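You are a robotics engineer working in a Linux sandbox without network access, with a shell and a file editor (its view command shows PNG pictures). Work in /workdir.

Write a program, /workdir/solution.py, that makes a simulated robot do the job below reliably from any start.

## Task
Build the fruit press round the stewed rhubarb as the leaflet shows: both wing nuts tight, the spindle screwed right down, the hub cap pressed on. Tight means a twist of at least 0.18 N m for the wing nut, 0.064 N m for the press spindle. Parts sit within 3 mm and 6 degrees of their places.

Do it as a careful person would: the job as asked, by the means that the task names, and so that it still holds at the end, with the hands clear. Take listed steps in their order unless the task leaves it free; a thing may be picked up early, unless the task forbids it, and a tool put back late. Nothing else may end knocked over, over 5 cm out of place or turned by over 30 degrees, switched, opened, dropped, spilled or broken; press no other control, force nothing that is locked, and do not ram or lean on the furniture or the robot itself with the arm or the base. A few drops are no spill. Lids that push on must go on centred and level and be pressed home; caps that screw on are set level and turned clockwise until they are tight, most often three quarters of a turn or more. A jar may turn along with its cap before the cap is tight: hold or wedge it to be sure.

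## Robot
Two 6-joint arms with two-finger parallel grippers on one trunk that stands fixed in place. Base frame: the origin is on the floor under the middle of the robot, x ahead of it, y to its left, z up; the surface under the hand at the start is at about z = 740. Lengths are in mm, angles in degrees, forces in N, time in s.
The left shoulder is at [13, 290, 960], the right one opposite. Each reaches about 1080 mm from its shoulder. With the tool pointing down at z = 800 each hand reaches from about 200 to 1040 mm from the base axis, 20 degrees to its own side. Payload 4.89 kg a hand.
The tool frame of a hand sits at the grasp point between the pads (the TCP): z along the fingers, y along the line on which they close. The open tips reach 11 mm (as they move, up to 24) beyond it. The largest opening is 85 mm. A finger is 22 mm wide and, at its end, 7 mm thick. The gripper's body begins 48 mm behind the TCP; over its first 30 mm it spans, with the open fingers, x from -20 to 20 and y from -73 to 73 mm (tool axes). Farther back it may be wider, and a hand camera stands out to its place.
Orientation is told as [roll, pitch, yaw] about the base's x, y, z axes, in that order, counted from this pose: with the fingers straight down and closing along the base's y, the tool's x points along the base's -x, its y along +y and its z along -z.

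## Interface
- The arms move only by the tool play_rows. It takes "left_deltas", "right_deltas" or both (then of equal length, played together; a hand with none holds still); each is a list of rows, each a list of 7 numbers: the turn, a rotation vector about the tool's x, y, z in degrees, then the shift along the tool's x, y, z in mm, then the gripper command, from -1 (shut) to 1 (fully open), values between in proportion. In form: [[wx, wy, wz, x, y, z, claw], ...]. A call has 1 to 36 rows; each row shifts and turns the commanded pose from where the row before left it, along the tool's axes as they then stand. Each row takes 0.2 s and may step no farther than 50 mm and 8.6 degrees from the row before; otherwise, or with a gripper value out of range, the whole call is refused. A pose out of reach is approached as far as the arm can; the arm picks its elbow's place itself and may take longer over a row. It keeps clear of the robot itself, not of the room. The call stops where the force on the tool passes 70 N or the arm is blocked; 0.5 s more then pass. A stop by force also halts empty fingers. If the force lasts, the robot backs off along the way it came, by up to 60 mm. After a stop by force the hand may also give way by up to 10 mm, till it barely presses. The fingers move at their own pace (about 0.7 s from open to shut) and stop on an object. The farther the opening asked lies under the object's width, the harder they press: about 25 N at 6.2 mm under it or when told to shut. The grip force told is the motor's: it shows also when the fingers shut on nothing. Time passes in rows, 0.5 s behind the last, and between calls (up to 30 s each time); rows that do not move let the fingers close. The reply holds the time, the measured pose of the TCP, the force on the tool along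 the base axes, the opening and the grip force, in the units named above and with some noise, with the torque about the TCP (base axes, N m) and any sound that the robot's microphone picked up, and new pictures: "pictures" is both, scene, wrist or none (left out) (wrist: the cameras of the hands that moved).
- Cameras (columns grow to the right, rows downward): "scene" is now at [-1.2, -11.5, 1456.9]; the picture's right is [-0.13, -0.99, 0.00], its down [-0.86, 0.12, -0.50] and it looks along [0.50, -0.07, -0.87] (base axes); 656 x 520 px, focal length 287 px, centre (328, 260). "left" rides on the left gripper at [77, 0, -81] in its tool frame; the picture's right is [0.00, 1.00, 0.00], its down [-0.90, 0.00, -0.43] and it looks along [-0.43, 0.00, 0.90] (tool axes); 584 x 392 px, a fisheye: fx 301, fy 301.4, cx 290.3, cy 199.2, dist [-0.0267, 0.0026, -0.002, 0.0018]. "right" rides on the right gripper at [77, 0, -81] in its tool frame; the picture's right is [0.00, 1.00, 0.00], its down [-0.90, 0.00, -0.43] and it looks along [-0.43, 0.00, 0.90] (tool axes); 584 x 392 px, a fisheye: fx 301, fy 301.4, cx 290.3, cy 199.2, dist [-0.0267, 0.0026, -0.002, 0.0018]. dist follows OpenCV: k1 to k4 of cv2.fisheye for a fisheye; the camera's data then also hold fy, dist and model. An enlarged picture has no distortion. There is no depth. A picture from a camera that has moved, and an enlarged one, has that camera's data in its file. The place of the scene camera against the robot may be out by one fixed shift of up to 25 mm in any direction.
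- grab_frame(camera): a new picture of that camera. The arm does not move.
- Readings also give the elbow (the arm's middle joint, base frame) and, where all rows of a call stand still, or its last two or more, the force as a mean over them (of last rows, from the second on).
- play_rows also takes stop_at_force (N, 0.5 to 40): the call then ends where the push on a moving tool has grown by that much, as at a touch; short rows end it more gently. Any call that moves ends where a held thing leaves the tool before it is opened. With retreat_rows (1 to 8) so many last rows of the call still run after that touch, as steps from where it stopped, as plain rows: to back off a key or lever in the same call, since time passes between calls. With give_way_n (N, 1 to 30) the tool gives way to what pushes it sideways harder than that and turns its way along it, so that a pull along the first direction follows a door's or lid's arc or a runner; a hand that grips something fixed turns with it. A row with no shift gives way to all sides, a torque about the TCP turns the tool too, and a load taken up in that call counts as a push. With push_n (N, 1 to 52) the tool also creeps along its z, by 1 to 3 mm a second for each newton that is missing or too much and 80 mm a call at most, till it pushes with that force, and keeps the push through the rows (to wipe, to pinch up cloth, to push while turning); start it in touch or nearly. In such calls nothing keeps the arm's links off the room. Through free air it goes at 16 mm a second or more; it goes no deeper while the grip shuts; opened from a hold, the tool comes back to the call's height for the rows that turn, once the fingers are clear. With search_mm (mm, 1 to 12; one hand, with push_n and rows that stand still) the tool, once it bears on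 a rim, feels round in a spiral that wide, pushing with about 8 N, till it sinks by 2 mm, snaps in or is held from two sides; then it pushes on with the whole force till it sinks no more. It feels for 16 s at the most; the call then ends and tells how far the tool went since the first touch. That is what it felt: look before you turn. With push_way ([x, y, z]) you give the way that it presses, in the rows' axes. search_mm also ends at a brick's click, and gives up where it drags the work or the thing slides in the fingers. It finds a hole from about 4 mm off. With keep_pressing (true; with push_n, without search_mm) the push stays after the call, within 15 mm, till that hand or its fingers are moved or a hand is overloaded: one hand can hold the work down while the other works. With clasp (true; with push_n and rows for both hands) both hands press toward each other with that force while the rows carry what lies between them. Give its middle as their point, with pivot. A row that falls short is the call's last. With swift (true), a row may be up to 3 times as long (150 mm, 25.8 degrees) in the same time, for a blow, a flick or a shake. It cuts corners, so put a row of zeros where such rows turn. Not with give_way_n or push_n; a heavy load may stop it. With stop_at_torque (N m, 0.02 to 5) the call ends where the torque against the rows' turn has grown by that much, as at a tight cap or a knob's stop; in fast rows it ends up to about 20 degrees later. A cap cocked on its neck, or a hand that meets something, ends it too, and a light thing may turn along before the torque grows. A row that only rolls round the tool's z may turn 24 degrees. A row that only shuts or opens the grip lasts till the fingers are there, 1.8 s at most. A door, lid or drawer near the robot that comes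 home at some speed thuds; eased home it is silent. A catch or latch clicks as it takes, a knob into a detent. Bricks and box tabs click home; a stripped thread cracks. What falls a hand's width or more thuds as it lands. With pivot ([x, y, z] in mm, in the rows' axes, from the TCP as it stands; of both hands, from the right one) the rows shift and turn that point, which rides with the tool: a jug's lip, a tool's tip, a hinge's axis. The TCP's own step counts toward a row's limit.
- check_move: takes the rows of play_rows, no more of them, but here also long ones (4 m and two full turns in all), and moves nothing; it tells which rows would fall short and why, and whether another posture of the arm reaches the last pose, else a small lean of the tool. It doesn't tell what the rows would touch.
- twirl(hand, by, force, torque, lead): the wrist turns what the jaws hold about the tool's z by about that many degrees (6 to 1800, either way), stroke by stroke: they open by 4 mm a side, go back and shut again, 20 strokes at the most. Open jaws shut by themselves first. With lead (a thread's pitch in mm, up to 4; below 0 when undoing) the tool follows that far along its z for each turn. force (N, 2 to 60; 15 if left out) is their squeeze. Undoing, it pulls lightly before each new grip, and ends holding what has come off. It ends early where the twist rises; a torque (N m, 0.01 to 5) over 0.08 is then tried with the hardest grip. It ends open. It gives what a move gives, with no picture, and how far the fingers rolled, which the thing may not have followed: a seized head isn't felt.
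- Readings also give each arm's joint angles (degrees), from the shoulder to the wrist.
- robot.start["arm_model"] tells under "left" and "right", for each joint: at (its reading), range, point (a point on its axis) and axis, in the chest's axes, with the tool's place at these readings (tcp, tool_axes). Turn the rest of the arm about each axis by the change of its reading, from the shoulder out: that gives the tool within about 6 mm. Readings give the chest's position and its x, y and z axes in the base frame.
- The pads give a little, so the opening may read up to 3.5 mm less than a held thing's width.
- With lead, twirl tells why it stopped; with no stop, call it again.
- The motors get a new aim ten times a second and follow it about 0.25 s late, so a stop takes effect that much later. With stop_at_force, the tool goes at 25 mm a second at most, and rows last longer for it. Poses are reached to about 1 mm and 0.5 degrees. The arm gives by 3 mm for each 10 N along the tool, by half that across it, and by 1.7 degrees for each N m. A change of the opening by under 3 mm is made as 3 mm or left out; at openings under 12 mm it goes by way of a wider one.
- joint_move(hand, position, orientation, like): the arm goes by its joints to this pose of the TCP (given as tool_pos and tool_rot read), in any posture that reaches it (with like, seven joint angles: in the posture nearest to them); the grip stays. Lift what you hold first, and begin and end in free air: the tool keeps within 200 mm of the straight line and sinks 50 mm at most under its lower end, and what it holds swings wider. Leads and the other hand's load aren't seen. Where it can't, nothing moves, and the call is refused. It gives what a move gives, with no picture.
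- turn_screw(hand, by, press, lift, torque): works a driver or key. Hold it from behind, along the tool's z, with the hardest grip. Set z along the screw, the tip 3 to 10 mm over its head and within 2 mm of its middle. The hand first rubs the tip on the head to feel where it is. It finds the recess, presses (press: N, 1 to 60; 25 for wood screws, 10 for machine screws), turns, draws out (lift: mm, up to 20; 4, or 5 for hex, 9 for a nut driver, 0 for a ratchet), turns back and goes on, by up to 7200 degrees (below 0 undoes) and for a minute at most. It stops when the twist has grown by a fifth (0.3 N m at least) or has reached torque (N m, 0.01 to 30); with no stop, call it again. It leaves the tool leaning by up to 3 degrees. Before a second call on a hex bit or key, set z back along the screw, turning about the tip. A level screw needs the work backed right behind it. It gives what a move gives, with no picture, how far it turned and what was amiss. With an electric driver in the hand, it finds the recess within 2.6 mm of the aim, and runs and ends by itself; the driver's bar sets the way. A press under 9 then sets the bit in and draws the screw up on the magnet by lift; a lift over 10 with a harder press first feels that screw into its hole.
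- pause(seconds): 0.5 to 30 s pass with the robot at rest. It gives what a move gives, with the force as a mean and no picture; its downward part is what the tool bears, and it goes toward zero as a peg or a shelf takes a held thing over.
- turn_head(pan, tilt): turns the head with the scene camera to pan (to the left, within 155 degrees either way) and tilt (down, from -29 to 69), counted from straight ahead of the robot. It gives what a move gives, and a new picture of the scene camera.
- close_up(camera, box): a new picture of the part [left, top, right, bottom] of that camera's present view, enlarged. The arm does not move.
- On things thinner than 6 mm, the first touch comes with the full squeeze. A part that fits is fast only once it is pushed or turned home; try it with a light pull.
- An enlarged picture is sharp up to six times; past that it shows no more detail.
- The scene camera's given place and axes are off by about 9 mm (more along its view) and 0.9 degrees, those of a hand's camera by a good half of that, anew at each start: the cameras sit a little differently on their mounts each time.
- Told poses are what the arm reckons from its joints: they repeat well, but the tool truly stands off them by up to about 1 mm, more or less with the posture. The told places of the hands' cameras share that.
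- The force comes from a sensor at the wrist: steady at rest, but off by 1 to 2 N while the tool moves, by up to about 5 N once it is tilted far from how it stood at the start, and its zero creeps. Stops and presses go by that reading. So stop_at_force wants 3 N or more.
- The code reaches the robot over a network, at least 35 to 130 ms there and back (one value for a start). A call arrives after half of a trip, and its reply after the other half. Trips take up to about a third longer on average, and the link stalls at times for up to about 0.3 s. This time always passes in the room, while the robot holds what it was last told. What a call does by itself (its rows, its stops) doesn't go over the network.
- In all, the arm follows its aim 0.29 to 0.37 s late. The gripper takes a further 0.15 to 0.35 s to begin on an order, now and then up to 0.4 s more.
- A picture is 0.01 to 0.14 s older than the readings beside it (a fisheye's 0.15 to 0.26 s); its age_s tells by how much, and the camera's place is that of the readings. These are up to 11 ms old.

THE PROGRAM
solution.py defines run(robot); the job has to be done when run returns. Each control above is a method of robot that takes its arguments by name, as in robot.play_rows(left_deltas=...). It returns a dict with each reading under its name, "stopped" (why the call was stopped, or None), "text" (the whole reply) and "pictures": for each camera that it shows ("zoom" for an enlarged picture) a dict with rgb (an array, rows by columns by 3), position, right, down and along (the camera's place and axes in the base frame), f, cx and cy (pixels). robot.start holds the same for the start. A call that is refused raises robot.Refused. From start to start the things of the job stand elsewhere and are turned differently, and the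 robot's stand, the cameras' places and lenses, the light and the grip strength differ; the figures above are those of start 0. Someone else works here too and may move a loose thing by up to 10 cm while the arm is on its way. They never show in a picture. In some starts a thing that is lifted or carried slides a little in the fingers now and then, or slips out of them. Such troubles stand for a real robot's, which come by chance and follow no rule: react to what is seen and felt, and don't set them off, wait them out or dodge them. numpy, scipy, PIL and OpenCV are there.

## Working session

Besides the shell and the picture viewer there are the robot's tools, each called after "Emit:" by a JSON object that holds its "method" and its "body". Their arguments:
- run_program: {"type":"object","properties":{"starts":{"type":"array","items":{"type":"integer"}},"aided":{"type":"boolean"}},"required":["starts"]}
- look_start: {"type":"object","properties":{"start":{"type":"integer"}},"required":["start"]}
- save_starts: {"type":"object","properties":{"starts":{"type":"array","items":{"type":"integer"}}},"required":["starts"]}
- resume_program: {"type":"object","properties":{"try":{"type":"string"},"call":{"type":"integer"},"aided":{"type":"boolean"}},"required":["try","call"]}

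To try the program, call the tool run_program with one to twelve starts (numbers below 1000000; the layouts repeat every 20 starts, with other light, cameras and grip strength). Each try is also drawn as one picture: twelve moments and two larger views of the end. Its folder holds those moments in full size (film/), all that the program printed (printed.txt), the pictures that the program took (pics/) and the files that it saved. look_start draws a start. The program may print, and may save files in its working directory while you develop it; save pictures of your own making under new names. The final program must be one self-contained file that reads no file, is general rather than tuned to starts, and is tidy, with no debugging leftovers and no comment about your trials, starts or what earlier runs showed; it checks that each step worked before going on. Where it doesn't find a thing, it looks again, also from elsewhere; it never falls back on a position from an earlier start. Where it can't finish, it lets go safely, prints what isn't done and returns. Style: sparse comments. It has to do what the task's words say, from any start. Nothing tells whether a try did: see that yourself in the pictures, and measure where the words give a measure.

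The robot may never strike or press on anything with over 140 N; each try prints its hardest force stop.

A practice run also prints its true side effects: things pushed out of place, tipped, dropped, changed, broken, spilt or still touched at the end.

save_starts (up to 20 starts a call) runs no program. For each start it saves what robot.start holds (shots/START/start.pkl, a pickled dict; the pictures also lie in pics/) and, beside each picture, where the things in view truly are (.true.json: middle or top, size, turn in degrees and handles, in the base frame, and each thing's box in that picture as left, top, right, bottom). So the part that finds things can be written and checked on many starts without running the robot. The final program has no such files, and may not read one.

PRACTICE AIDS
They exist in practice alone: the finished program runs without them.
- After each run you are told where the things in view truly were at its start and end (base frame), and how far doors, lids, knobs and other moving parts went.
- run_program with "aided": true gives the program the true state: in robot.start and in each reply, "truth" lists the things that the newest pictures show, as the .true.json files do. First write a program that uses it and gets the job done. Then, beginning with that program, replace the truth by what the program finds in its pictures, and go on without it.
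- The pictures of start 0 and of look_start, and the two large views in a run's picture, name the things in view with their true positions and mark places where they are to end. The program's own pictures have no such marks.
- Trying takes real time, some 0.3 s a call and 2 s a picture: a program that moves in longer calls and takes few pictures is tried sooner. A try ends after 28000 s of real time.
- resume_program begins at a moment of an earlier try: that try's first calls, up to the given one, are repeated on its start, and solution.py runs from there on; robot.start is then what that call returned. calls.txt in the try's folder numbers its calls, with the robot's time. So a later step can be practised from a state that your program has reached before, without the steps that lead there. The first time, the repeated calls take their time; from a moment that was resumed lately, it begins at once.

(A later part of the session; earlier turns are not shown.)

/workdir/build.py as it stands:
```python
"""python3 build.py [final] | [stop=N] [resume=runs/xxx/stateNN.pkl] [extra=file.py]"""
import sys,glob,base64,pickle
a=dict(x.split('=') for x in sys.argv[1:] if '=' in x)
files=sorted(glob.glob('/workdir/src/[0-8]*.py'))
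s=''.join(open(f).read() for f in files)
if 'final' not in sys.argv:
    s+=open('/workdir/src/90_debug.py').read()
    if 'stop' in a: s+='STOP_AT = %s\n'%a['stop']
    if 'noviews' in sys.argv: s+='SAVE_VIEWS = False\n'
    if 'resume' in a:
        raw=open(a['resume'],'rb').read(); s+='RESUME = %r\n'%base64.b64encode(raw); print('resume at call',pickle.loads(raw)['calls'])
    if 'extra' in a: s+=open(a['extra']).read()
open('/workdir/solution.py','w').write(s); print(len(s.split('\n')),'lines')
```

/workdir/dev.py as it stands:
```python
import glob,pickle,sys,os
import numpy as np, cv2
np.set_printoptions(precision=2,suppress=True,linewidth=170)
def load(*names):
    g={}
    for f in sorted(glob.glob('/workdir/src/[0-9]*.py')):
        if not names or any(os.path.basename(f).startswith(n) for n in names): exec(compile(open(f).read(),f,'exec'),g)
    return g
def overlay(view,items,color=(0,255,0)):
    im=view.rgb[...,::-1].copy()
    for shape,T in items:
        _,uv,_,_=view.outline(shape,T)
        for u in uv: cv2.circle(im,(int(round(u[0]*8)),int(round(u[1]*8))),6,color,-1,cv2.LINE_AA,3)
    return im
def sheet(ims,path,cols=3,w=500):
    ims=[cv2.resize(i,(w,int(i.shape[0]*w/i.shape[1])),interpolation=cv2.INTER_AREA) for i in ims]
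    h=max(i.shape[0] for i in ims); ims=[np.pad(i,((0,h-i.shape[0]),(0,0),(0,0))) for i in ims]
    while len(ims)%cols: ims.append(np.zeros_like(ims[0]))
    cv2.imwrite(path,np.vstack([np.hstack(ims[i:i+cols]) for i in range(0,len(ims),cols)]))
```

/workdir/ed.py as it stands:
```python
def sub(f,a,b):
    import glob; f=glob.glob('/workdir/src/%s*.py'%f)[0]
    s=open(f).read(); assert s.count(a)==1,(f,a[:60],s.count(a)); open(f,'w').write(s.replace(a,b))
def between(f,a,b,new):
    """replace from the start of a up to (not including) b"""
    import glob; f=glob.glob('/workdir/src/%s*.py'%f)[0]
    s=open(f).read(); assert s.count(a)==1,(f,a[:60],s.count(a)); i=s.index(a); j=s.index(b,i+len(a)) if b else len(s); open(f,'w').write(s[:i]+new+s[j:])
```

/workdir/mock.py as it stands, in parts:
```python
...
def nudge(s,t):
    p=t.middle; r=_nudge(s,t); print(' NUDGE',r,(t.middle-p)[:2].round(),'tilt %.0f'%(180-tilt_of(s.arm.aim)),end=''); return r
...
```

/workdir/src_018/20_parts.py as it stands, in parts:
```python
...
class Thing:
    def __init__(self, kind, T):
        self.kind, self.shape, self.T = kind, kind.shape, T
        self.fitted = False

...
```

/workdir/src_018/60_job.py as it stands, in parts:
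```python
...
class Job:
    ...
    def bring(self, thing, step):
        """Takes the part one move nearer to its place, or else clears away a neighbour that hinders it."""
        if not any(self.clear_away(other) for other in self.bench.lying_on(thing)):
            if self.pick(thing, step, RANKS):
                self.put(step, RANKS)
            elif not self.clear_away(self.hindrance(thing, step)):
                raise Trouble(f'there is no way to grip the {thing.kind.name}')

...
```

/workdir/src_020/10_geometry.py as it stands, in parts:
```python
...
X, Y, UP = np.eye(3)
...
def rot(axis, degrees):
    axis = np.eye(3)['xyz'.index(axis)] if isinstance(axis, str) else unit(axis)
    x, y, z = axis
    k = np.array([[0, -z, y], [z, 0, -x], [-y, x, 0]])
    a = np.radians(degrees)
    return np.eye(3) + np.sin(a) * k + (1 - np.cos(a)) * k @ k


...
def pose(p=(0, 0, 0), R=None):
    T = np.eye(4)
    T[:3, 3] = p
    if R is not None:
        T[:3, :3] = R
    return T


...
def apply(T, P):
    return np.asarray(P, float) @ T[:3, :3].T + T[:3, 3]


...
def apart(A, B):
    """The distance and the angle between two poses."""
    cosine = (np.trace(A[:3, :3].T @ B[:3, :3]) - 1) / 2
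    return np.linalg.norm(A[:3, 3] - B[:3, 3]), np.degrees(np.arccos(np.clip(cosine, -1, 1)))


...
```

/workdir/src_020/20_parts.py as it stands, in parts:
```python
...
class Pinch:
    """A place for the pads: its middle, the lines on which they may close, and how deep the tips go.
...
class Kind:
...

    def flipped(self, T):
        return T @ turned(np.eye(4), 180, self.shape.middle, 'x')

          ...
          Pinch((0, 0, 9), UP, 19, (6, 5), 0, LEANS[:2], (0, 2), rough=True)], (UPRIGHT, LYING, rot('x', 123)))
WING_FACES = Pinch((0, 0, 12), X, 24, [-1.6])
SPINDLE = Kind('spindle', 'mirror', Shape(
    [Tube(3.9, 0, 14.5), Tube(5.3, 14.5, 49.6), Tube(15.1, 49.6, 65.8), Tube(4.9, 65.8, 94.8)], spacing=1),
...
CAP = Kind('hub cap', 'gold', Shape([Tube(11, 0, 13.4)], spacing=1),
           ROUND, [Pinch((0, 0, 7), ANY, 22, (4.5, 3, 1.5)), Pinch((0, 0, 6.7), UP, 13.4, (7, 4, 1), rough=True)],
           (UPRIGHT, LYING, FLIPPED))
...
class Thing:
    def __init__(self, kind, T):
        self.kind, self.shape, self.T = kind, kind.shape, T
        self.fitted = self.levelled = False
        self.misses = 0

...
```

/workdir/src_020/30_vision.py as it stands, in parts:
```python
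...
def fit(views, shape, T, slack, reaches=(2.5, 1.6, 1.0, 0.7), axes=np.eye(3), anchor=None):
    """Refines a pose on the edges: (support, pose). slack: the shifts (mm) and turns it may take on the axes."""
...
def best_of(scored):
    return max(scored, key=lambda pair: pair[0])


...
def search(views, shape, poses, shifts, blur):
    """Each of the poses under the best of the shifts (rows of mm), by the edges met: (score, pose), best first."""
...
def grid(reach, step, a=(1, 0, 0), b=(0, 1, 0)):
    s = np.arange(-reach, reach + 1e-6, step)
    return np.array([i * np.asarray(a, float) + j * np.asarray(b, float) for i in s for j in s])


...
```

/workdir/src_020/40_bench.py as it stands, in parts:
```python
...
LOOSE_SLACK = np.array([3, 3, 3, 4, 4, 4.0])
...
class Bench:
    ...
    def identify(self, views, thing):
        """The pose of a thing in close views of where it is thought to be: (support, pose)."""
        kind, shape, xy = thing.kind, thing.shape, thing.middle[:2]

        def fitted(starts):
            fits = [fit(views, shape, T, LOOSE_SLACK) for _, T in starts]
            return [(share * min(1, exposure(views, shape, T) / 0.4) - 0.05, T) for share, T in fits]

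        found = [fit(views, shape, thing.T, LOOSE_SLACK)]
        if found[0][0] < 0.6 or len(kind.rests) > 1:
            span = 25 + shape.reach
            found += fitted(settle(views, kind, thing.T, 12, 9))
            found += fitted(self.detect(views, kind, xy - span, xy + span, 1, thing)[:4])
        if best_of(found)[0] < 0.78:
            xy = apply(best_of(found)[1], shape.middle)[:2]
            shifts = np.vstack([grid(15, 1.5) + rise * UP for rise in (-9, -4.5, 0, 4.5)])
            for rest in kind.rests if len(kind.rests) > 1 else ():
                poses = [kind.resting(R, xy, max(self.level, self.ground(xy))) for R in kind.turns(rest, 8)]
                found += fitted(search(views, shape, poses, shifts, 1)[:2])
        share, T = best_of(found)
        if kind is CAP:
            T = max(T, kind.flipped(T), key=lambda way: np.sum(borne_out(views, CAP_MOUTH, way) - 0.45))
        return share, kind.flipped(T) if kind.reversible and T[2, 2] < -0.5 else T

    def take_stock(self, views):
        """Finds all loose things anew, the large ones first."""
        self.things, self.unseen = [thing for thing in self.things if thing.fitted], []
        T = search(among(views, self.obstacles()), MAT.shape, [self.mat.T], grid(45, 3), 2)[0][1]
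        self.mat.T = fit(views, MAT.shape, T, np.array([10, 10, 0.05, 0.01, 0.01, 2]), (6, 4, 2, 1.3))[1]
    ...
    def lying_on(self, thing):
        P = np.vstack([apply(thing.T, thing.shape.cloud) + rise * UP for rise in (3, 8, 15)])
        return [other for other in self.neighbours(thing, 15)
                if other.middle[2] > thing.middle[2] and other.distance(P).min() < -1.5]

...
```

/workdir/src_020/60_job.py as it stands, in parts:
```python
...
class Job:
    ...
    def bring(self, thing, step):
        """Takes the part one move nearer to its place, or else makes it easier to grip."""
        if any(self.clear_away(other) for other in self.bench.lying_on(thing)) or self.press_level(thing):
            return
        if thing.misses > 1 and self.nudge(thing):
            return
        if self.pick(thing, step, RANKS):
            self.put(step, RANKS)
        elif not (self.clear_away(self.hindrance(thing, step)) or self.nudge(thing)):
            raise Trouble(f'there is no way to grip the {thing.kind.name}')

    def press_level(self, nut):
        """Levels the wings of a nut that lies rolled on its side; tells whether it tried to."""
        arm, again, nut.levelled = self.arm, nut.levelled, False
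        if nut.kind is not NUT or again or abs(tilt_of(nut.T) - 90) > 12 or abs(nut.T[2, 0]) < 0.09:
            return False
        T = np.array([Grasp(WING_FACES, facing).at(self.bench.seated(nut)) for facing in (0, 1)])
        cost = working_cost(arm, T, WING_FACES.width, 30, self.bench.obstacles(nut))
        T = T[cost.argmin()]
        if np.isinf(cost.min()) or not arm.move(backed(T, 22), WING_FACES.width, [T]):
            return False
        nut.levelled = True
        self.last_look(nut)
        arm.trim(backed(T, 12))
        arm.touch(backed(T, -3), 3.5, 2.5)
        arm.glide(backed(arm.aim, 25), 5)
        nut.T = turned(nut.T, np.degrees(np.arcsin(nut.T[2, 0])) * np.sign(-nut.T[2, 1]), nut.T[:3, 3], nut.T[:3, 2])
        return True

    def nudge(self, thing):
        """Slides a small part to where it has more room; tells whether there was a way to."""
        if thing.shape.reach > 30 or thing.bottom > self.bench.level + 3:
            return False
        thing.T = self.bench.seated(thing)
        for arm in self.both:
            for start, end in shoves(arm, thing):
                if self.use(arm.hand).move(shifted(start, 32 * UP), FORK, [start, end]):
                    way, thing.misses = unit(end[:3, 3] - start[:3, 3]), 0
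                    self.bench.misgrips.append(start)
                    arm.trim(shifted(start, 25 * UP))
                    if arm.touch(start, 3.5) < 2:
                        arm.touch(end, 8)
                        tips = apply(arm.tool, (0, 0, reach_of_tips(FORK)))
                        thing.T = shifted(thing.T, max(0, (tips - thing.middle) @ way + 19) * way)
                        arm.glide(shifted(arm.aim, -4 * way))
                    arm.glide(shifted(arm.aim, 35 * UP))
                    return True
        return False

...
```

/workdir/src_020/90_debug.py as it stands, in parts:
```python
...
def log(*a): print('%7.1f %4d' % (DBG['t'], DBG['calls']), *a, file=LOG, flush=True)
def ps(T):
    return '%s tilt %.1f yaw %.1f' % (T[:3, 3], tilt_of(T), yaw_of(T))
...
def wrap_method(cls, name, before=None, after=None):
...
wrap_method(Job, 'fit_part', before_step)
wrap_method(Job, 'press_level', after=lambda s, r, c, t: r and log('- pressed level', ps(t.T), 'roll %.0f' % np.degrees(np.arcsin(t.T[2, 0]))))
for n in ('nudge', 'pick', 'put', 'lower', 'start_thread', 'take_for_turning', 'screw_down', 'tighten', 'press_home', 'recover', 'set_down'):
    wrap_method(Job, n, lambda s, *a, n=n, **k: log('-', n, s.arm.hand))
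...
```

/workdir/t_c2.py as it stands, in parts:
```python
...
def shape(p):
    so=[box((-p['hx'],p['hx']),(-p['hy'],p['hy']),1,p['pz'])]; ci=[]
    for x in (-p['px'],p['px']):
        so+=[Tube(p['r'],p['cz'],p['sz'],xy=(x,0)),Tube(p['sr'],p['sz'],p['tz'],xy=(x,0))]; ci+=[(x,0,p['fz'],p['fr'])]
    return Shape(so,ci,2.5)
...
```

```bash
cd /workdir && grep -n -E "SURVEY|found (washer|wing)|=== STEP|SKIP" runs/020_start125/log.txt | cut -c1-150 | head -50; grep -n -E "inspect wing|- nudge|plan " runs/020_start125/log.txt | tail -42 | cut -c1-170 | head -24
```

```text
16:   65.7   37 SURVEY
35:   90.5   57   found washer [ 496.  -229.8  759. ] tilt 3 yaw -0
36:   90.5   57   found washer [ 496.  -290.   759.3] tilt 1 yaw 0
38:   90.5   57   found wing nut [ 479.2 -443.5  758.3] tilt 90 yaw -155
39:   90.5   57   found wing nut [ 457.1 -346.1  758.3] tilt 91 yaw 147
42:   90.5   57   found washer rest [ 492.9 -441.   753.4] tilt 1 yaw 91
43:   90.5   57 === STEP 0 juice pan wall 412 cpu 61
71:  165.0   88 === STEP 1 basket wall 508 cpu 65
98:  214.5  118 === STEP 2 half-round board wall 589 cpu 70
126:  266.1  149 === STEP 3 half-round board wall 658 cpu 74
153:  313.9  179 === STEP 4 pressing block wall 732 cpu 77
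181:  364.7  211 === STEP 5 pressing block wall 800 cpu 80
209:  413.0  242 === STEP 6 pressure pad wall 867 cpu 83
237:  462.5  273 === STEP 7 spacer collar wall 936 cpu 89
267:  517.1  306 === STEP 8 spacer collar wall 1034 cpu 98
296:  577.2  338 === STEP 9 cross beam wall 1125 cpu 104
325:  632.1  370 === STEP 10 washer wall 1235 cpu 107
353:  679.4  401 === STEP 11 washer wall 1312 cpu 109
381:  721.6  432 === STEP 12 wing nut wall 1394 cpu 112
575: 1074.1  626 === STEP 13 wing nut wall 2163 cpu 155
738: 1419.5  817 SKIPPED there is no way to grip the wing nut
739: 1419.5  817 === STEP 14 spindle wall 2721 cpu 271
842: 1621.8  920 === STEP 15 hand wheel wall 3119 cpu 292
870: 1671.7  951 === STEP 16 hub cap wall 3189 cpu 297
385:  732.6  439 inspect wing nut 0.71 [ 448.8 -353.   757.7] tilt 88.7 yaw 146.1 moved 3.3 16.3 miss 384.5 -183.8 88.8 roll -14
395:  759.2  452 inspect wing nut 0.90 [ 453.  -355.7  756.9] tilt 89.8 yaw 145.7 moved 4.7 14.9 miss 387.5 -184.8 89.8 roll 15
397:  759.2  452 plan right pinch [ 0.  0. 17.] facing 1 lean 0 depth 1.3 aside 0 wing nut [ 462.6 -341.7  774.3] tilt 180.0 yaw 55.7
414:  804.6  475 inspect wing nut 0.90 [ 440.7 -351.4  749.4] tilt 0.3 yaw -23.7 moved 16.1 176.3 miss 391.7 -181.4 0.3 roll -0
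416:  804.6  475 plan right pinch [ 0.  0. 17.] facing 0 lean 0 depth 8 aside 0 wing nut [ 440.7 -351.4  781.7] tilt 180.0 yaw 66.3
444:  865.1  505 inspect wing nut 0.95 [440.8  40.1 928.8] tilt 0.7 yaw -34.8 moved 1.4 0.7 miss 0.4 -2.0 0.6 roll 0
574: 1074.1  626 inspect wing nut 0.90 [441.2  39.5 922.5] tilt 2.6 yaw 58.1 moved 0.7 156.3 miss 0.5 -8.3 2.5 roll -2
579: 1093.5  633 inspect wing nut 0.89 [ 481.7 -454.7  757.9] tilt 91.0 yaw -155.1 moved 2.7 16.6 miss 287.5 -184.1 90.9 roll -17
589: 1116.0  646 inspect wing nut 0.86 [ 486.2 -452.7  757.6] tilt 88.9 yaw -154.7 moved 5.2 13.8 miss 286.1 -183.9 88.9 roll 14
591: 1116.0  646 - nudge right
595: 1128.6  652 inspect wing nut 0.93 [ 486.  -452.5  757.5] tilt 88.8 yaw -155.0 moved 1.0 2.6 miss 285.9 -184.0 88.7 roll 16
605: 1150.0  665 inspect wing nut 0.83 [ 486.2 -452.4  757.9] tilt 88.8 yaw -154.0 moved 0.7 12.6 miss 285.8 -183.6 88.7 roll 13
607: 1150.0  665 - nudge right
611: 1162.6  671 inspect wing nut 0.93 [ 486.1 -452.4  758.2] tilt 88.9 yaw -154.4 moved 0.3 3.0 miss 285.8 -183.4 88.8 roll 16
621: 1184.9  684 inspect wing nut 0.86 [ 486.3 -452.7  757.9] tilt 89.2 yaw -154.5 moved 0.3 13.2 miss 286.0 -183.7 89.1 roll 13
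623: 1184.9  684 - nudge right
627: 1197.8  690 inspect wing nut 0.94 [ 486.1 -452.7  757.8] tilt 89.0 yaw -154.9 moved 0.6 3.0 miss 286.0 -183.7 89.0 roll 16
637: 1219.0  703 inspect wing nut 0.92 [ 481.5 -454.9  757.6] tilt 89.2 yaw -155.2 moved 5.2 17.3 miss 287.7 -184.0 89.2 roll -17
639: 1219.0  703 - nudge right
643: 1231.7  709 inspect wing nut 0.95 [ 481.5 -455.1  757.4] tilt 89.7 yaw -155.0 moved 1.1 0.7 miss 287.8 -184.3 89.7 roll -18
653: 1253.1  722 inspect wing nut 0.88 [ 486.3 -452.6  757.8] tilt 89.0 yaw -154.1 moved 5.4 13.7 miss 286.1 -183.8 89.0 roll 14
655: 1253.1  722 - nudge right
659: 1265.2  728 inspect wing nut 0.96 [ 486.  -452.7  757.5] tilt 88.9 yaw -154.8 moved 1.0 2.4 miss 286.0 -184.1 88.8 roll 16
669: 1286.6  741 inspect wing nut 0.87 [ 481.6 -454.9  757.7] tilt 90.3 yaw -154.9 moved 5.1 17.2 miss 287.6 -184.1 90.3 roll -17
```

```bash
cd /workdir && sed -n 590,596p runs/020_start125/log.txt | cut -c1-220; for d in runs/019_* runs/020_*; do [ -d $d ] && echo $d $(awk '/=== STEP 0/{exit} /found washer/' $d/log.txt | sed -E 's/.*found washer( rest)? \[ *([0-9.]+) +(-?[0-9.]+) +([0-9.]+).*yaw (-?[0-9]+)/\1(\2,\3 y\5)/' | tr '\n' ' '); done; cat t_resurvey.py | head -30; sed -n 1,60p t_survey.py
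```

```text
 1116.0  646 - pick right
 1116.0  646 - nudge right
 1116.0  646 - recover right
 1125.1  648      . r 11 {} [473.1, -477.0, 840.2] [-0.2, 25.5, -105.0] F [0.0, -0.4, -0.3] T [0.01, -0.01, -0.06] gap 84.8 0.0  
 1128.6  651      . r 11 {} [477.2, -425.1, 844.9] [0.2, -9.5, -75.1] F [0.4, 0.7, 0.3] T [-0.12, 0.06, -0.04] gap 84.8 0.1  
 1128.6  652 inspect wing nut 0.93 [ 486.  -452.5  757.5] tilt 88.8 yaw -155.0 moved 1.0 2.6 miss 285.9 -184.0 88.7 roll 16
 1135.9  654      . r 7 {} [481.0, -441.0, 826.9] [0.0, -0.2, -65.0] F [1.0, 0.5, 0.1] T [-0.1, 0.15, -0.03] gap 23.6 0.1  
runs/019_start101 (494.5,-230. y-0) (495.,-289.6 y-0) rest(494.2,-289.9 y0) rest(495.5,-229.4 y0)
runs/019_start102 (394.6,-240.1 y0) (394.3,-180.1 y-0) rest(394.6,-179.9 y-0) rest(394.2,-239.4 y2)
runs/019_start104 (445.7,-289.3 y-0) (445.4,-229.1 y-0) rest(445.2,-229.1 y-0) rest(445.3,-289.1 y0)
runs/019_start106 (545.7,-189.9 y0) (545.7,-130. y-0) rest(545.6,-129.9 y0) rest(545.5,-190. y-0)
runs/019_start107 (393.9,-239.6 y0) (394.,-179.6 y-0) rest(394.1,-239.6 y0) rest(394.,-179.6 y0)
runs/019_start109
runs/019_start110 (445.2,-179.6 y0) (445.1,-239.6 y0) rest(445.1,-239.5 y0) rest(445.1,-179.4 y0)
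runs/019_start111 (394.8,-179.2 y-0) (395.,-239.2 y-0) rest(394.8,-239.2 y0) rest(394.8,-179. y0)
runs/019_start112 (395.2,-339.4 y-0) (395.2,-279.4 y-0) rest(395.,-339.4 y0) rest(395.,-279.4 y0)
runs/019_start114 (444.4,-340.4 y0) (444.6,-280.5 y-0) rest(444.6,-280.2 y0) rest(444.7,-340.3 y0)
runs/019_start116 (395.,-229.5 y-0) (394.9,-289.6 y0) rest(395.1,-289.3 y-0) rest(394.8,-229.5 y0)
runs/019_start119 (444.8,-290.3 y-0) (444.7,-230.5 y-0) rest(444.5,-230.3 y0) rest(444.4,-290.2 y-0)
runs/020_start120 (395.2,-230.2 y-0) (395.5,-290.3 y-0) rest(395.4,-290.1 y0) rest(395.4,-229.8 y0)
runs/020_start123 (695.,-229.5 y0) (695.,-289.4 y-0) rest(695.1,-289.6 y-0) rest(694.8,-229.4 y0)
runs/020_start125 (496.,-229.8 y-0) (496.,-290. y0) rest(492.9,-441. y91)
runs/020_start126 (545.2,-189.3 y0) (545.2,-129.6 y-0) rest(545.2,-189.2 y0) rest(545.2,-129.4 y0)
runs/020_start127 (396.1,-180. y-0) (396.,-240. y-0) rest(395.9,-239.9 y0) rest(395.8,-180. y0)
runs/020_start128 (495.3,-180.2 y-0) (495.3,-240.2 y-0) rest(495.,-180. y-0) rest(494.9,-240. y-0)
runs/020_start129 (394.5,-279.8 y-0) (394.6,-340. y-0) rest(394.6,-339.9 y0) rest(394.6,-279.8 y-0)
runs/020_start133 (494.8,-240. y-0) (494.6,-180.2 y-0) rest(494.7,-180. y0) rest(494.6,-239.9 y-0)
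runs/020_start134 (445.3,-280.3 y-0) (445.1,-339.9 y-0) rest(445.2,-340.3 y0) rest(445.3,-280.2 y0)
runs/020_start135 (445.,-239.5 y0) (445.,-179.8 y0) rest(444.8,-239.7 y0) rest(445.1,-179.8 y0)
runs/020_start137 (545.,-230.5 y-0) (544.8,-290.3 y-0) rest(545.,-230.5 y0) rest(545.1,-289.9 y2)
runs/020_start138 (494.9,-240.4 y-0) (494.6,-180.6 y0) rest(494.8,-240.7 y-0) rest(494.9,-180.7 y-0)
"""t_resurvey.py RUNDIR kindword x y z [n]: rank of the true thing in each survey"""
from t_survey import *
d='runs/'+sys.argv[1]; kind=[k for k in KIT if k.name.split()[-1]==sys.argv[2]][0]; p=np.array(sys.argv[3:6],float)
S=pickle.load(open(d+'/state00.pkl','rb')); fs=sorted(glob.glob(d+'/o*_survey.jpg'))
for i in range(6,min(len(fs),6+6*int((sys.argv+['4'])[6])),6):
    views=[load_view(f.replace('/o0','/v0').replace('/o1','/v1').replace('_survey.jpg','.pkl')) for f in fs[i:i+6]]
    b=bench_of(S); v=views[0]; b.mat.T=v.d['mat']; b.things=[]
    for n,T,fitted in v.d['things']: b.things.append(Thing(KINDS[n],T)); b.things[-1].fitted=fitted
    b.base=b.things[0]; ad=b.detect
    def adopt(views,k,*a):
        found=ad(views,k,*a)
        if k is kind: print(views[0].call,[('%.2f'%sc,'%.2f'%support(sharpest(views,T[:3,3])[:3] or views,k.shape,T),int(np.linalg.norm(apply(T,k.shape.middle)-p))) for sc,T in found[:9]],len(found),'nearest',min(int(np.linalg.norm(apply(T,k.shape.middle)-p)) for _,T in found))
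        return found
    b.detect=adopt; b.take_stock(views)
    if i==6: sheet([overlay(v,[(t.shape,t.T) for t in b.things]) for v in sharpest(among(views,[]),p)[:2]]+[np.repeat((colour_map(v,kind.colour)*255).astype(np.uint8)[...,None],3,2) for v in sharpest(views,p)[:2]],'pics/m.png',2,584)
"""python3 t_survey.py runglob [verbose kinds]: redo the survey offline and compare with truth"""
from mock import *
KINDS={k.name:k for k in [*KIT,BASE]}
def load_view(f,mount=None):
    d=pickle.load(open(f,'rb')); F=d['tool']@d['in_tool']
    v=View(dict(rgb=d['rgb'],right=F[:3,0],down=F[:3,1],along=F[:3,2],position=F[:3,3],f=d['f'][0],cx=d['centre'][0]+.5,cy=d['centre'][1]+.5),d['tool'],d['mount'],[(fingers(round(d['gap'])),d['tool'])]); v.d=d; v.call=int(f[-8:-4]); return v
def bench_of(S):
    j=Job.__new__(Job); j.bench=Bench(); j.furnish(S['things'][0][1],S['mat'],S['room'][1]); return j.bench
def judge(s,things):
    tr=truth(s); bad=[]
    for k,n in KIT.items():
        got=[t for t in things if t.kind is k]
        if len(got)<n: bad.append('%s missing'%k.name)
        for t in got:
            c=[np.linalg.norm(t.middle-x['centre']) for x in tr if NAME[x['name']] is k]
            if c and min(c)>8: bad.append('%s off %.0f at %s'%(k.name,min(c),t.middle.round()))
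    return bad
if __name__=='__main__':
  for d in sorted(glob.glob('runs/%s'%sys.argv[1])):
    s=int(d.split('start')[1]); S=pickle.load(open(d+'/state00.pkl','rb')); b=bench_of(S); t0=time.time()
    views=[load_view(f.replace('/o0','/v0').replace('_survey.jpg','.pkl')) for f in sorted(glob.glob(d+'/o*_survey.jpg'))[:6]]
    ad=b.detect; tr=truth(s); marg=[]
    def adopt(views,kind,*a):
        found=ad(views,kind,*a); C=[x['centre'] for x in tr if NAME[x['name']] is kind] or ([np.add(x['centre'],(0,0,-5)) for x in tr if 'washer' in x['name']] if kind is REST else [apply(found[0][1],kind.shape.middle)])
        dist=[min(np.linalg.norm(apply(T,kind.shape.middle)-c) for c in C) for _,T in found]
        good=[max([sc for sc,T in found if np.linalg.norm(apply(T,kind.shape.middle)-c)<9],default=0) for c in C]; false=max([sc for (sc,_),e in zip(found,dist) if e>25],default=0)
        if min(good)<1.6*false or min(good)<0.3: marg.append('%s %.2f/%.2f'%(kind.name.split()[-1],min(good),false))
        if kind.name.split()[-1] in sys.argv[2:]: print('   ',kind.name,[('%.2f'%sc,apply(T,kind.shape.middle).round().tolist(),round(tilt_of(T)),round(e)) for (sc,T),e in list(zip(found,dist))[:7]])
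        return found
    b.detect=adopt; b.take_stock(views)
    print(s,judge(s,b.things),marg,'%.0fs'%(time.time()-t0),flush=True)
    S['things']=[(t.kind.name,t.T,t.fitted) for t in b.things]; S['mat']=b.mat.T; os.makedirs('states',exist_ok=True); pickle.dump(S,open('states/%d.pkl'%(s%20),'wb'))
    if 'draw' in sys.argv: sheet([overlay(v,[(t.shape,t.T) for t in b.things]) for v in among(views,[])],'pics/s%d.png'%s,3,584)
```

```bash
cd /workdir && for d in runs/01[6-9]_* runs/020_*; do [ -d $d ] && awk -v d=$(basename $d) '/=== STEP/{s=$5" "$6" "$7} /TROUBLE.*(slipped out|left the tool|slid in|has turned|keeps shifting)/{p=1; msg=substr($0,1,90); printf "%s | %s | %s\n", d, s, msg; next} p&&/inspect /{print "        ->", substr($0,14,110); p=0}' $d/log.txt; done | grep -v -A1 "wing nut" | grep -v "wing nut" | grep -v "^--" | cut -c1-170
```

```text
016_start51 | 1 basket wall |   233.0  129 TROUBLE in put : stopped in row 5 (left hand): the held thing left the tool; 
        -> inspect basket 0.70 [446.7 234.5 747.8] tilt 0.4 yaw 5.2 moved 108.5 4.9 miss 267.1 -29.1 4.7
017_start62 | 3 half-round board |   275.5  154 TROUBLE in lift : stopped in row 5 (left hand): the held thing left the tool;
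        -> inspect half-round board 0.86 [504.5 345.3 748.3] tilt 0.7 yaw -92.9 moved 25.4 0.7 miss 413.1 -73.6 177.1
017_start79 | 2 half-round board |   237.4  130 TROUBLE in put : stopped in row 5 (left hand): the held thing left the tool; 
        -> inspect half-round board 0.82 [350.8 274.6 748.4] tilt 1.0 yaw -0.4 moved 111.1 9.6 miss 362.6 -74.1 89.6
018_start81 | 0 juice pan |   175.4   92 TROUBLE in put : stopped in row 5 (left hand): the held thing left the tool; 
        -> inspect juice pan 0.32 [424.6 169.1 739. ] tilt 4.7 yaw -14.1 moved 213.7 44.9 miss 230.6 -33.8 16.6
018_start82 | 9 cross beam |   638.5  390 TROUBLE in put : stopped in row 4 (right hand): the held thing left the tool;
        -> inspect cross beam 0.87 [501.6 -10.2 747.3] tilt 2.5 yaw 90.2 moved 104.3 2.4 miss 161.1 -151.4 2.5
018_start84 | 16 hub cap |  1841.6 1064 TROUBLE in put : the hub cap keeps shifting in the fingers
        -> inspect hub cap 0.98 [ 534.1 -435.9  748.2] tilt 0.9 yaw -60.0 moved 0.9 0.9 miss 403.0 -227.1 1.0
018_start87 | 11 washer wall |   740.2  462 TROUBLE in pick : stopped in row 4 (right hand): the held thing left the tool
        -> inspect washer 0.90 [505.3 -90.5 748.2] tilt 0.5 yaw -0.0 moved 24.0 0.6 miss 166.9 -169.8 0.5
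        -> inspect spindle 0.77 [ 509.7 -133.5  764.6] tilt 90.2 yaw -24.3 moved 1.2 0.8 miss 195.1 -187.6 90.3
019_start112 | 15 hand wheel |  1688.6  974 TROUBLE in put : stopped in row 5 (right hand): the held thing left the tool;
        -> inspect hand wheel 0.78 [ 486.9 -389.4  748.5] tilt 0.2 yaw 24.0 moved 116.1 13.7 miss 316.0 -205.1 6.0 roll 0
020_start126 | 3 half-round board |   292.9  170 TROUBLE in put : stopped in row 5 (left hand): the held thing left the tool; 
        -> inspect half-round board 0.89 [591.7 370.1 749. ] tilt 0.4 yaw 2.4 moved 184.4 2.0 miss 374.5 -73.7 87.8 roll 
020_start126 | 3 half-round board |   327.8  196 TROUBLE in put : stopped in row 5 (left hand): the held thing left the tool; 
        -> inspect half-round board 0.93 [591.8 366.8 749.1] tilt 0.2 yaw 6.8 moved 185.9 4.1 miss 370.5 -73.3 83.3 roll 
020_start129 | 3 half-round board |   297.3  168 TROUBLE in put : stopped in row 8 (left hand): the held thing left the tool; 
        -> inspect half-round board 0.95 [522.4 185.  748.4] tilt 0.2 yaw 179.3 moved 130.2 20.4 miss 342.0 -72.8 89.3 ro
020_start133 | 3 half-round board |   285.3  168 TROUBLE in put : stopped in row 9 (left hand): the held thing left the tool; 
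        -> inspect half-round board 0.28 [573.  193.9 749.9] tilt 1.5 yaw 40.0 moved 134.9 26.5 miss 262.3 -72.3 50.1 rol
020_start133 | 14 spindle wall |  1490.2  885 TROUBLE in put : stopped in row 4 (right hand): the held thing left the tool;
        -> inspect spindle 0.73 [ 562.6 -162.9  753.4] tilt 78.3 yaw -31.4 moved 124.2 12.8 miss 216.0 -189.6 78.4 roll 0
020_start134 | 14 spindle wall |  1608.8  907 TROUBLE in pick : stopped in row 7 (right hand): the held thing left the tool
        -> inspect spindle 0.96 [ 540.6 -290.2  749.7] tilt 0.3 yaw 0.0 moved 46.0 150.0 miss 234.3 -155.2 0.3 roll 0
020_start135 | 0 juice pan |   140.8   72 TROUBLE in pick : stopped in row 5 (left hand): the held thing left the tool;
        -> inspect juice pan 0.79 [335.  234.9 748.1] tilt 0.7 yaw 4.5 moved 26.2 1.4 miss 250.9 -25.1 25.5 roll 1
```

```bash
cd /workdir && cat > e21.py <<'EOF'
from ed import *
# nuts
between('60','    def press_level(self, nut):','    def nudge(self, thing):','')
sub('60',"self.bench.lying_on(thing)) or self.press_level(thing):","self.bench.lying_on(thing)):")
sub('20',"WING_FACES = Pinch((0, 0, 12), X, 24, [-1.6])\n","")
sub('20',"self.fitted = self.levelled = False","self.fitted = False")
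sub('90',"wrap_method(Job, 'press_level', after=lambda s, r, c, t: r and log('- pressed level', ps(t.T), 'roll %.0f' % np.degrees(np.arcsin(t.T[2, 0]))))\n","")
sub('20','''    def flipped(self, T):''','''    def tumbles(self, step):
        """Orientations all round, about that many degrees apart."""
        for tilt in range(step, 91 if self.reversible else 181, step):
            n = max(1, round(360 * np.sin(np.radians(tilt)) / step))
            for i, roll in itertools.product(range(n), range(0, self.period or 1, step)):
                yield rot('z', 360 * i / n) @ rot('x', tilt) @ rot('z', roll)

    def flipped(self, T):''')
between('40',"        share, T = best_of(found)\n        if kind is CAP:","        if kind is CAP:",'''        share, T = best_of(found)
        if 0.3 < share < 0.7 and shape.reach < 28:
            poses = [pose(apply(T, shape.middle) - R @ shape.middle, R) for R in kind.tumbles(18)]
            shifts = np.vstack([grid(10, 2) + rise * UP for rise in range(-10, 11, 2)])
            found += fitted(fit(views, shape, T, 3 * LOOSE_SLACK, (4, 3, 2))
                            for _, T in search(views, shape, poses, shifts, 1.2)[:12])
        share, T = best_of(found)
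        T = fit(views, shape, T, LOOSE_SLACK)[1]
''')
EOF
python3 e21.py && python3 build.py && cat t_survey.py | head -3 && head -12 mock.py && (OMP_NUM_THREADS=1 timeout 570 python3 t_insp.py '020_start138' nut bad draw 2>&1 | cut -c1-170)
```

```text
Traceback (most recent call last):
  File "/workdir/e21.py", line 16, in <module>
    between('40',"        share, T = best_of(found)\n        if kind is CAP:","        if kind is CAP:",'''        share, T = best_of(found)
    ~~~~~~~^^^^^^^^^^^^^^^^^^^^^^^^^^^^^^^^^^^^^^^^^^^^^^^^^^^^^^^^^^^^^^^^^^^^^^^^^^^^^^^^^^^^^^^^^^^^^^^^^^^^^^^^^^^^^^^^^^^^^^^^^^^^^^^^^
  File "/workdir/ed.py", line 7, in between
    s=open(f).read(); assert s.count(a)==1,(f,a[:60],s.count(a)); i=s.index(a); j=s.index(b,i+len(a)) if b else len(s); open(f,'w').write(s[:i]+new+s[j:])
                                                                                  ~~~~~~~^^^^^^^^^^^^
ValueError: substring not found
```

```bash
cd /workdir && cat > e21.py <<'EOF'
from ed import *
sub('40',"        share, T = best_of(found)\n        if kind is CAP:",'''        share, T = best_of(found)
        if 0.3 < share < 0.7 and shape.reach < 28:
            poses = [pose(apply(T, shape.middle) - R @ shape.middle, R) for R in kind.tumbles(18)]
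            shifts = np.vstack([grid(10, 2) + rise * UP for rise in range(-10, 11, 2)])
            found += fitted(fit(views, shape, T, 3 * LOOSE_SLACK, (4, 3, 2))
                            for _, T in search(views, shape, poses, shifts, 1.2)[:12])
        share, T = best_of(found)
        T = fit(views, shape, T, LOOSE_SLACK)[1]
        if kind is CAP:''')
EOF
python3 e21.py && python3 build.py && head -12 mock.py && grep -c "inspect wing" runs/020_start138/log.txt; grep -E "inspect (wing nut|washer|hub cap|spacer collar) (0\.[0-6]|-)" runs/01[89]_*/log.txt runs/020_*/log.txt | awk '{print $1}' | sort | uniq -c | tr '\n' ' '; (OMP_NUM_THREADS=1 timeout 570 python3 t_insp.py '020_start138' nut bad draw 2>&1 | cut -c1-170)
```

```text
2174 lines
from dev import *
import json,time
G=load('10','15','20','30','35','36','40','50','55','60'); globals().update(G)
NAME={'cross beam':BEAM,'half-round board':BOARD,'pressing block':BLOCK,'pressure pad':PAD,'spacer collar':COLLAR,'thick washer':WASHER,'juice pan':PAN,'press basket':BASKET,'hand wheel':WHEEL,'press spindle':SPINDLE,'wing nut':NUT}
def truth(s):
    th={}
    for c in ('scene','left','right'):
        for t in json.load(open(f'/workdir/shots/{s%20}/pics/000_{c}.true.json'))['things']: th[(t['name'],tuple(t['centre']))]=t
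    return list(th.values())
class Refused(Exception): pass
class Mock:
    Refused=Refused
63
     19 runs/018_start81/log.txt:       1 runs/018_start82/log.txt:       1 runs/018_start84/log.txt:       1 runs/018_start85/log.txt:       1 runs/018_start87/log.txt:       3 runs/018_start88/log.txt:       2 runs/018_start90/log.txt:       5 runs/018_start94/log.txt:       1 runs/018_start96/log.txt:       1 runs/018_start97/log.txt:      62 runs/019_start106/log.txt:       1 runs/019_start116/log.txt:       1 runs/020_start126/log.txt:      19 runs/020_start135/log.txt:       1 runs/020_start137/log.txt:      51 runs/020_start138/log.txt: Traceback (most recent call last):
  File "/workdir/t_insp.py", line 2, in <module>
    from t_survey import *
  File "/workdir/t_survey.py", line 2, in <module>
    from mock import *
  File "/workdir/mock.py", line 66, in <module>
    _pl=Job.press_level
        ^^^^^^^^^^^^^^^
AttributeError: type object 'Job' has no attribute 'press_level'. Did you mean: 'press_home'?
```

```bash
cd /workdir && sed -n 11,110p mock.py | cut -c1-260; grep -E "inspect wing nut (0\.[0-6]|-)" runs/020_start138/log.txt | cut -c8-100 | head -16; grep -E "inspect washer (0\.[0-6]|-)" runs/020_start135/log.txt | cut -c8-100 | head -5
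```

```text
class Mock:
    Refused=Refused
    def __init__(m,s):
        m.start=pickle.load(open(f'shots/{s}/start.pkl','rb')); m.t=0; m.calls=0; m.gap={h:85 for h in SIDE}
        m.T={h:pose(m.start[h+'_tool_pos'],Rotation.from_euler('xyz',m.start[h+'_tool_rot'],degrees=True).as_matrix()@DOWN) for h in SIDE}
    def reply(m,stopped=None):
        r=dict(stopped=stopped,text='')
        for h in SIDE:
            r[h+'_tool_pos']=m.T[h][:3,3].copy(); r[h+'_tool_rot']=Rotation.from_matrix(m.T[h][:3,:3]@DOWN).as_euler('xyz',degrees=True)
            r[h+'_finger_gap']=m.gap[h]; r[h+'_ft_force']=[0,0,-10]; r[h+'_torque']=[0,0,0]
        return r
    def play_rows(m,**k):
        h=[x for x in k if x.endswith('deltas')][0][:-7]; rows=np.array(k[h+'_deltas']); assert len(rows)<=36
        for r in rows:
            assert np.linalg.norm(r[3:6])<=50 and (np.linalg.norm(r[:3])<=8.6 or (abs(r[2])<=24 and not r[[0,1,3,4,5]].any())),r
            m.T[h]=m.T[h]@pose(r[3:6],from_rotvec(r[:3])); m.gap[h]=(r[6]+1)*42.5 if r[6]>-1 else m.job.arms[h].width
            if not within_reach(h,m.T[h][None],5)[0]: print('   out of reach',m.T[h][:3,3],solve_arm(h,m.T[h][None])[0])
        m.t+=0.2*len(rows)+0.6; m.calls+=1; return m.reply()
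    def check_move(m,**k): assert len(list(k.values())[0])<=36; m.calls+=1; return dict(text='ok')
    def pause(m,seconds): m.t+=seconds; return m.reply()
def touch(self,T,force,step=4):
    short=6 if self.held else 0
    if not self.held and self.gaps(T[None],self.gap,self.bench.floor)[0]<-1: short=4
    self.glide(shifted(T,-short*unit(T[:3,3]-self.aim[:3,3])),step); return short
Arm.touch=touch; Arm.look=lambda s,p,size:type('V',(),{})()
def inspect(self,thing):
    self.close_looks(thing); t=tilt_of(thing.T)
    if not thing.fitted and thing.bottom<760 and getattr(thing,'put',0) and thing.kind is not SPINDLE:
        R=rot('z',yaw_of(thing.T)) if t<40 else thing.T[:3,:3] if t>110 else rot('z',heading(thing.T[:3,2])+90)@LYING
        thing.T=thing.kind.resting(R,thing.middle[:2],749)
    if thing.kind.reversible and thing.T[2,2]<-0.5: thing.T=thing.kind.flipped(thing.T)
    return 1
Job.inspect=inspect; Job.last_look=lambda s,t:None; Job.check_hold=lambda s:None
_turn=Job.turn
Job.turn=lambda s,thing,thread,*a,**k:_turn(s,thing,thread,*a,**k) or thing.T[2,3]<749+thread.seat
Job.tighten=lambda *a:True
_lower=Job.lower
def lower(s,place,T):
    s.arm.held.put=1
    if not place.step or tilt_of(T)<175: print(' [%s->%s tilt %.0f]'%(s.arm.held.kind.name.split()[-1],'own' if place.step else T[:2,3].round(),180-tilt_of(T)),end='')
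    _lower(s,place,T)
Job.lower=lower
_plans=G['plans']
def plans(arms,thing,step,ranks):
    for arm,g in _plans(arms,thing,step,ranks):
        if g.lean or g.pinch.rough or arm is not arms[0] or g.aside: print(' (%s %s l%d d%.1f a%d%s)'%(thing.kind.name.split()[-1],arm.hand[0],g.lean,g.depth,g.aside,' rough' if g.pinch.rough else ''),end='')
        yield arm,g
G['plans']=plans
_rec=Job.recover
def rec(s): print(' TROUBLE',sys.exc_info()[1],end=';'); _rec(s)
Job.recover=rec
_nudge=Job.nudge
def nudge(s,t):
    p=t.middle; r=_nudge(s,t); print(' NUDGE',r,(t.middle-p)[:2].round(),'tilt %.0f'%(180-tilt_of(s.arm.aim)),end=''); return r
Job.nudge=nudge
_pl=Job.press_level
def pl(s,t):
    r=_pl(s,t)
    if r: t.T=t.kind.resting(t.T[:3,:3],t.middle[:2],s.bench.ground(t.middle[:2])); print(' LEVEL',end='')
    return r
Job.press_level=pl
KINDS={k.name:k for k in [*KIT,BASE]}
def setup(s):
    m=Mock(s); job=m.job=Job(m); tr=truth(s); b=job.bench; S=pickle.load(open('states/%d.pkl'%s,'rb')); B=S['things'][0][1]; B[2,3]=749; M=flat(*S['mat'][:2,3],749,yaw_of(S['mat']))
    for a in job.arms.values(): a.park(); a.base=B
    job.furnish(B,M,S['room'][1]); b.unseen=[]
    for n,T,_ in S['things'][1:]:
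        th=Thing(KINDS[n],T); c=[np.array(t['centre']) for t in tr if NAME[t['name']] is th.kind]
        if c: d=min(c,key=lambda p:np.linalg.norm(p-th.middle))-th.middle; th.T=shifted(T,d+(0,0,0.4))
        if th.kind in (REST,STAND,CAP): th.T=shifted(th.T,(b.ground(th.middle[:2])-th.bottom)*UP)
        if th.bottom<745 and th.kind in (NUT,COLLAR):
            loc=apply(inv(M),th.middle); k=int(np.argmax(np.abs(loc[:2])-(410.4,163.8))); w=M[:3,k]*np.sign(loc[k])
            while b.mat.distance(apply(th.T,th.shape.cloud)).min()<0: th.T=shifted(th.T,0.5*w)
        if any(o.kind is th.kind and np.linalg.norm(o.middle-th.middle)<8 for o in b.things):
            far=max(c,key=lambda p:np.linalg.norm(p-th.middle)); th.T=th.kind.resting(UPRIGHT if far[2] in (761,752) or far[2]>760.6 else LYING,np.array(far[:2],float),b.ground(np.array(far[:2],float)))
        if th.kind is CAP and s==12: th.T=CAP.resting(FLIPPED,th.middle[:2],749)
        th.T=b.seated(th); b.things.append(th)
    return m,job
if __name__=='__main__':
  for s in map(int,sys.argv[1:]):
    t0=time.time(); m,job=setup(s); print(s,end='')
    try: job.assemble(); job.leave()
    except Trouble as e: print('FAILED',e)
    print('\n   done',job.done,'sim %.0f calls %d cpu %.0f'%(m.t,m.calls,time.time()-t0),flush=True)
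  678 inspect wing nut 0.00 [ 446.3 -372.9  752.3] tilt 26.2 yaw -178.4 moved 0.0 0.0 miss 25
  774 inspect wing nut 0.00 [ 444.2 -373.   752.1] tilt 26.0 yaw 151.7 moved 0.0 0.0 miss 258
  840 inspect wing nut 0.68 [ 414.2 -430.9  743.2] tilt 5.0 yaw 88.3 moved 6.6 108.8 miss 322
  850 inspect wing nut 0.51 [ 414.9 -430.7  738.2] tilt 5.4 yaw 87.1 moved 5.1 1.7 miss 322.3
  885 inspect wing nut 0.57 [ 414.8 -430.6  738.5] tilt 5.9 yaw 87.8 moved 21.6 98.2 miss 322
  920 inspect wing nut 0.66 [ 414.7 -431.2  738.9] tilt 3.9 yaw 87.4 moved 21.5 134.4 miss 32
  930 inspect wing nut 0.56 [ 415.1 -430.4  738.6] tilt 6.2 yaw 87.4 moved 1.0 2.4 miss 322.1
  961 inspect wing nut 0.48 [ 414.5 -430.9  738.9] tilt 4.5 yaw 87.2 moved 25.7 169.3 miss 32
 1014 inspect wing nut 0.61 [ 414.8 -431.2  739.2] tilt 2.8 yaw 86.9 moved 22.7 135.8 miss 32
 1049 inspect wing nut 0.63 [ 414.2 -430.   738.3] tilt 6.4 yaw 87.7 moved 23.3 124.1 miss 32
 1080 inspect wing nut 0.46 [ 414.3 -429.8  739.1] tilt 4.1 yaw 87.1 moved 20.9 155.1 miss 32
 1133 inspect wing nut 0.62 [ 414.9 -430.4  739.2] tilt 7.2 yaw 87.4 moved 21.1 97.6 miss 322
 1162 inspect wing nut 0.48 [ 414.3 -430.8  738.6] tilt 4.0 yaw 87.7 moved 22.5 126.7 miss 32
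 1200 inspect wing nut 0.63 [ 414.6 -430.8  737.8] tilt 4.1 yaw 87.1 moved 25.6 130.2 miss 32
 1235 inspect wing nut 0.64 [ 414.4 -431.1  737.7] tilt 3.9 yaw 87.2 moved 26.1 125.0 miss 32
 1269 inspect wing nut 0.32 [ 607.1 -418.4  733.6] tilt 2.6 yaw 1.3 moved 9.6 13.2 miss 350.9
  497 inspect washer 0.46 [ 390.3 -110.5  926. ] tilt 1.3 yaw 15.1 moved 1.2 0.6 miss 0.4 6.5
  543 inspect washer 0.29 [ 461.6 -370.6  749.4] tilt 1.0 yaw 0.0 moved 15.5 1.0 miss 270.0 -
  591 inspect washer 0.07 [282.1  -2.9 744.9] tilt 0.4 yaw 0.0 moved 41.7 0.2 miss 152.4 -174
  638 inspect washer 0.16 [ 435.2 -179.2  755.2] tilt 0.5 yaw 0.0 moved 1.7 0.7 miss 82.4 -16
  668 inspect washer 0.11 [275.1 -65.4 751.3] tilt 1.9 yaw 0.0 moved 15.9 0.7 miss 123.2 -168
```

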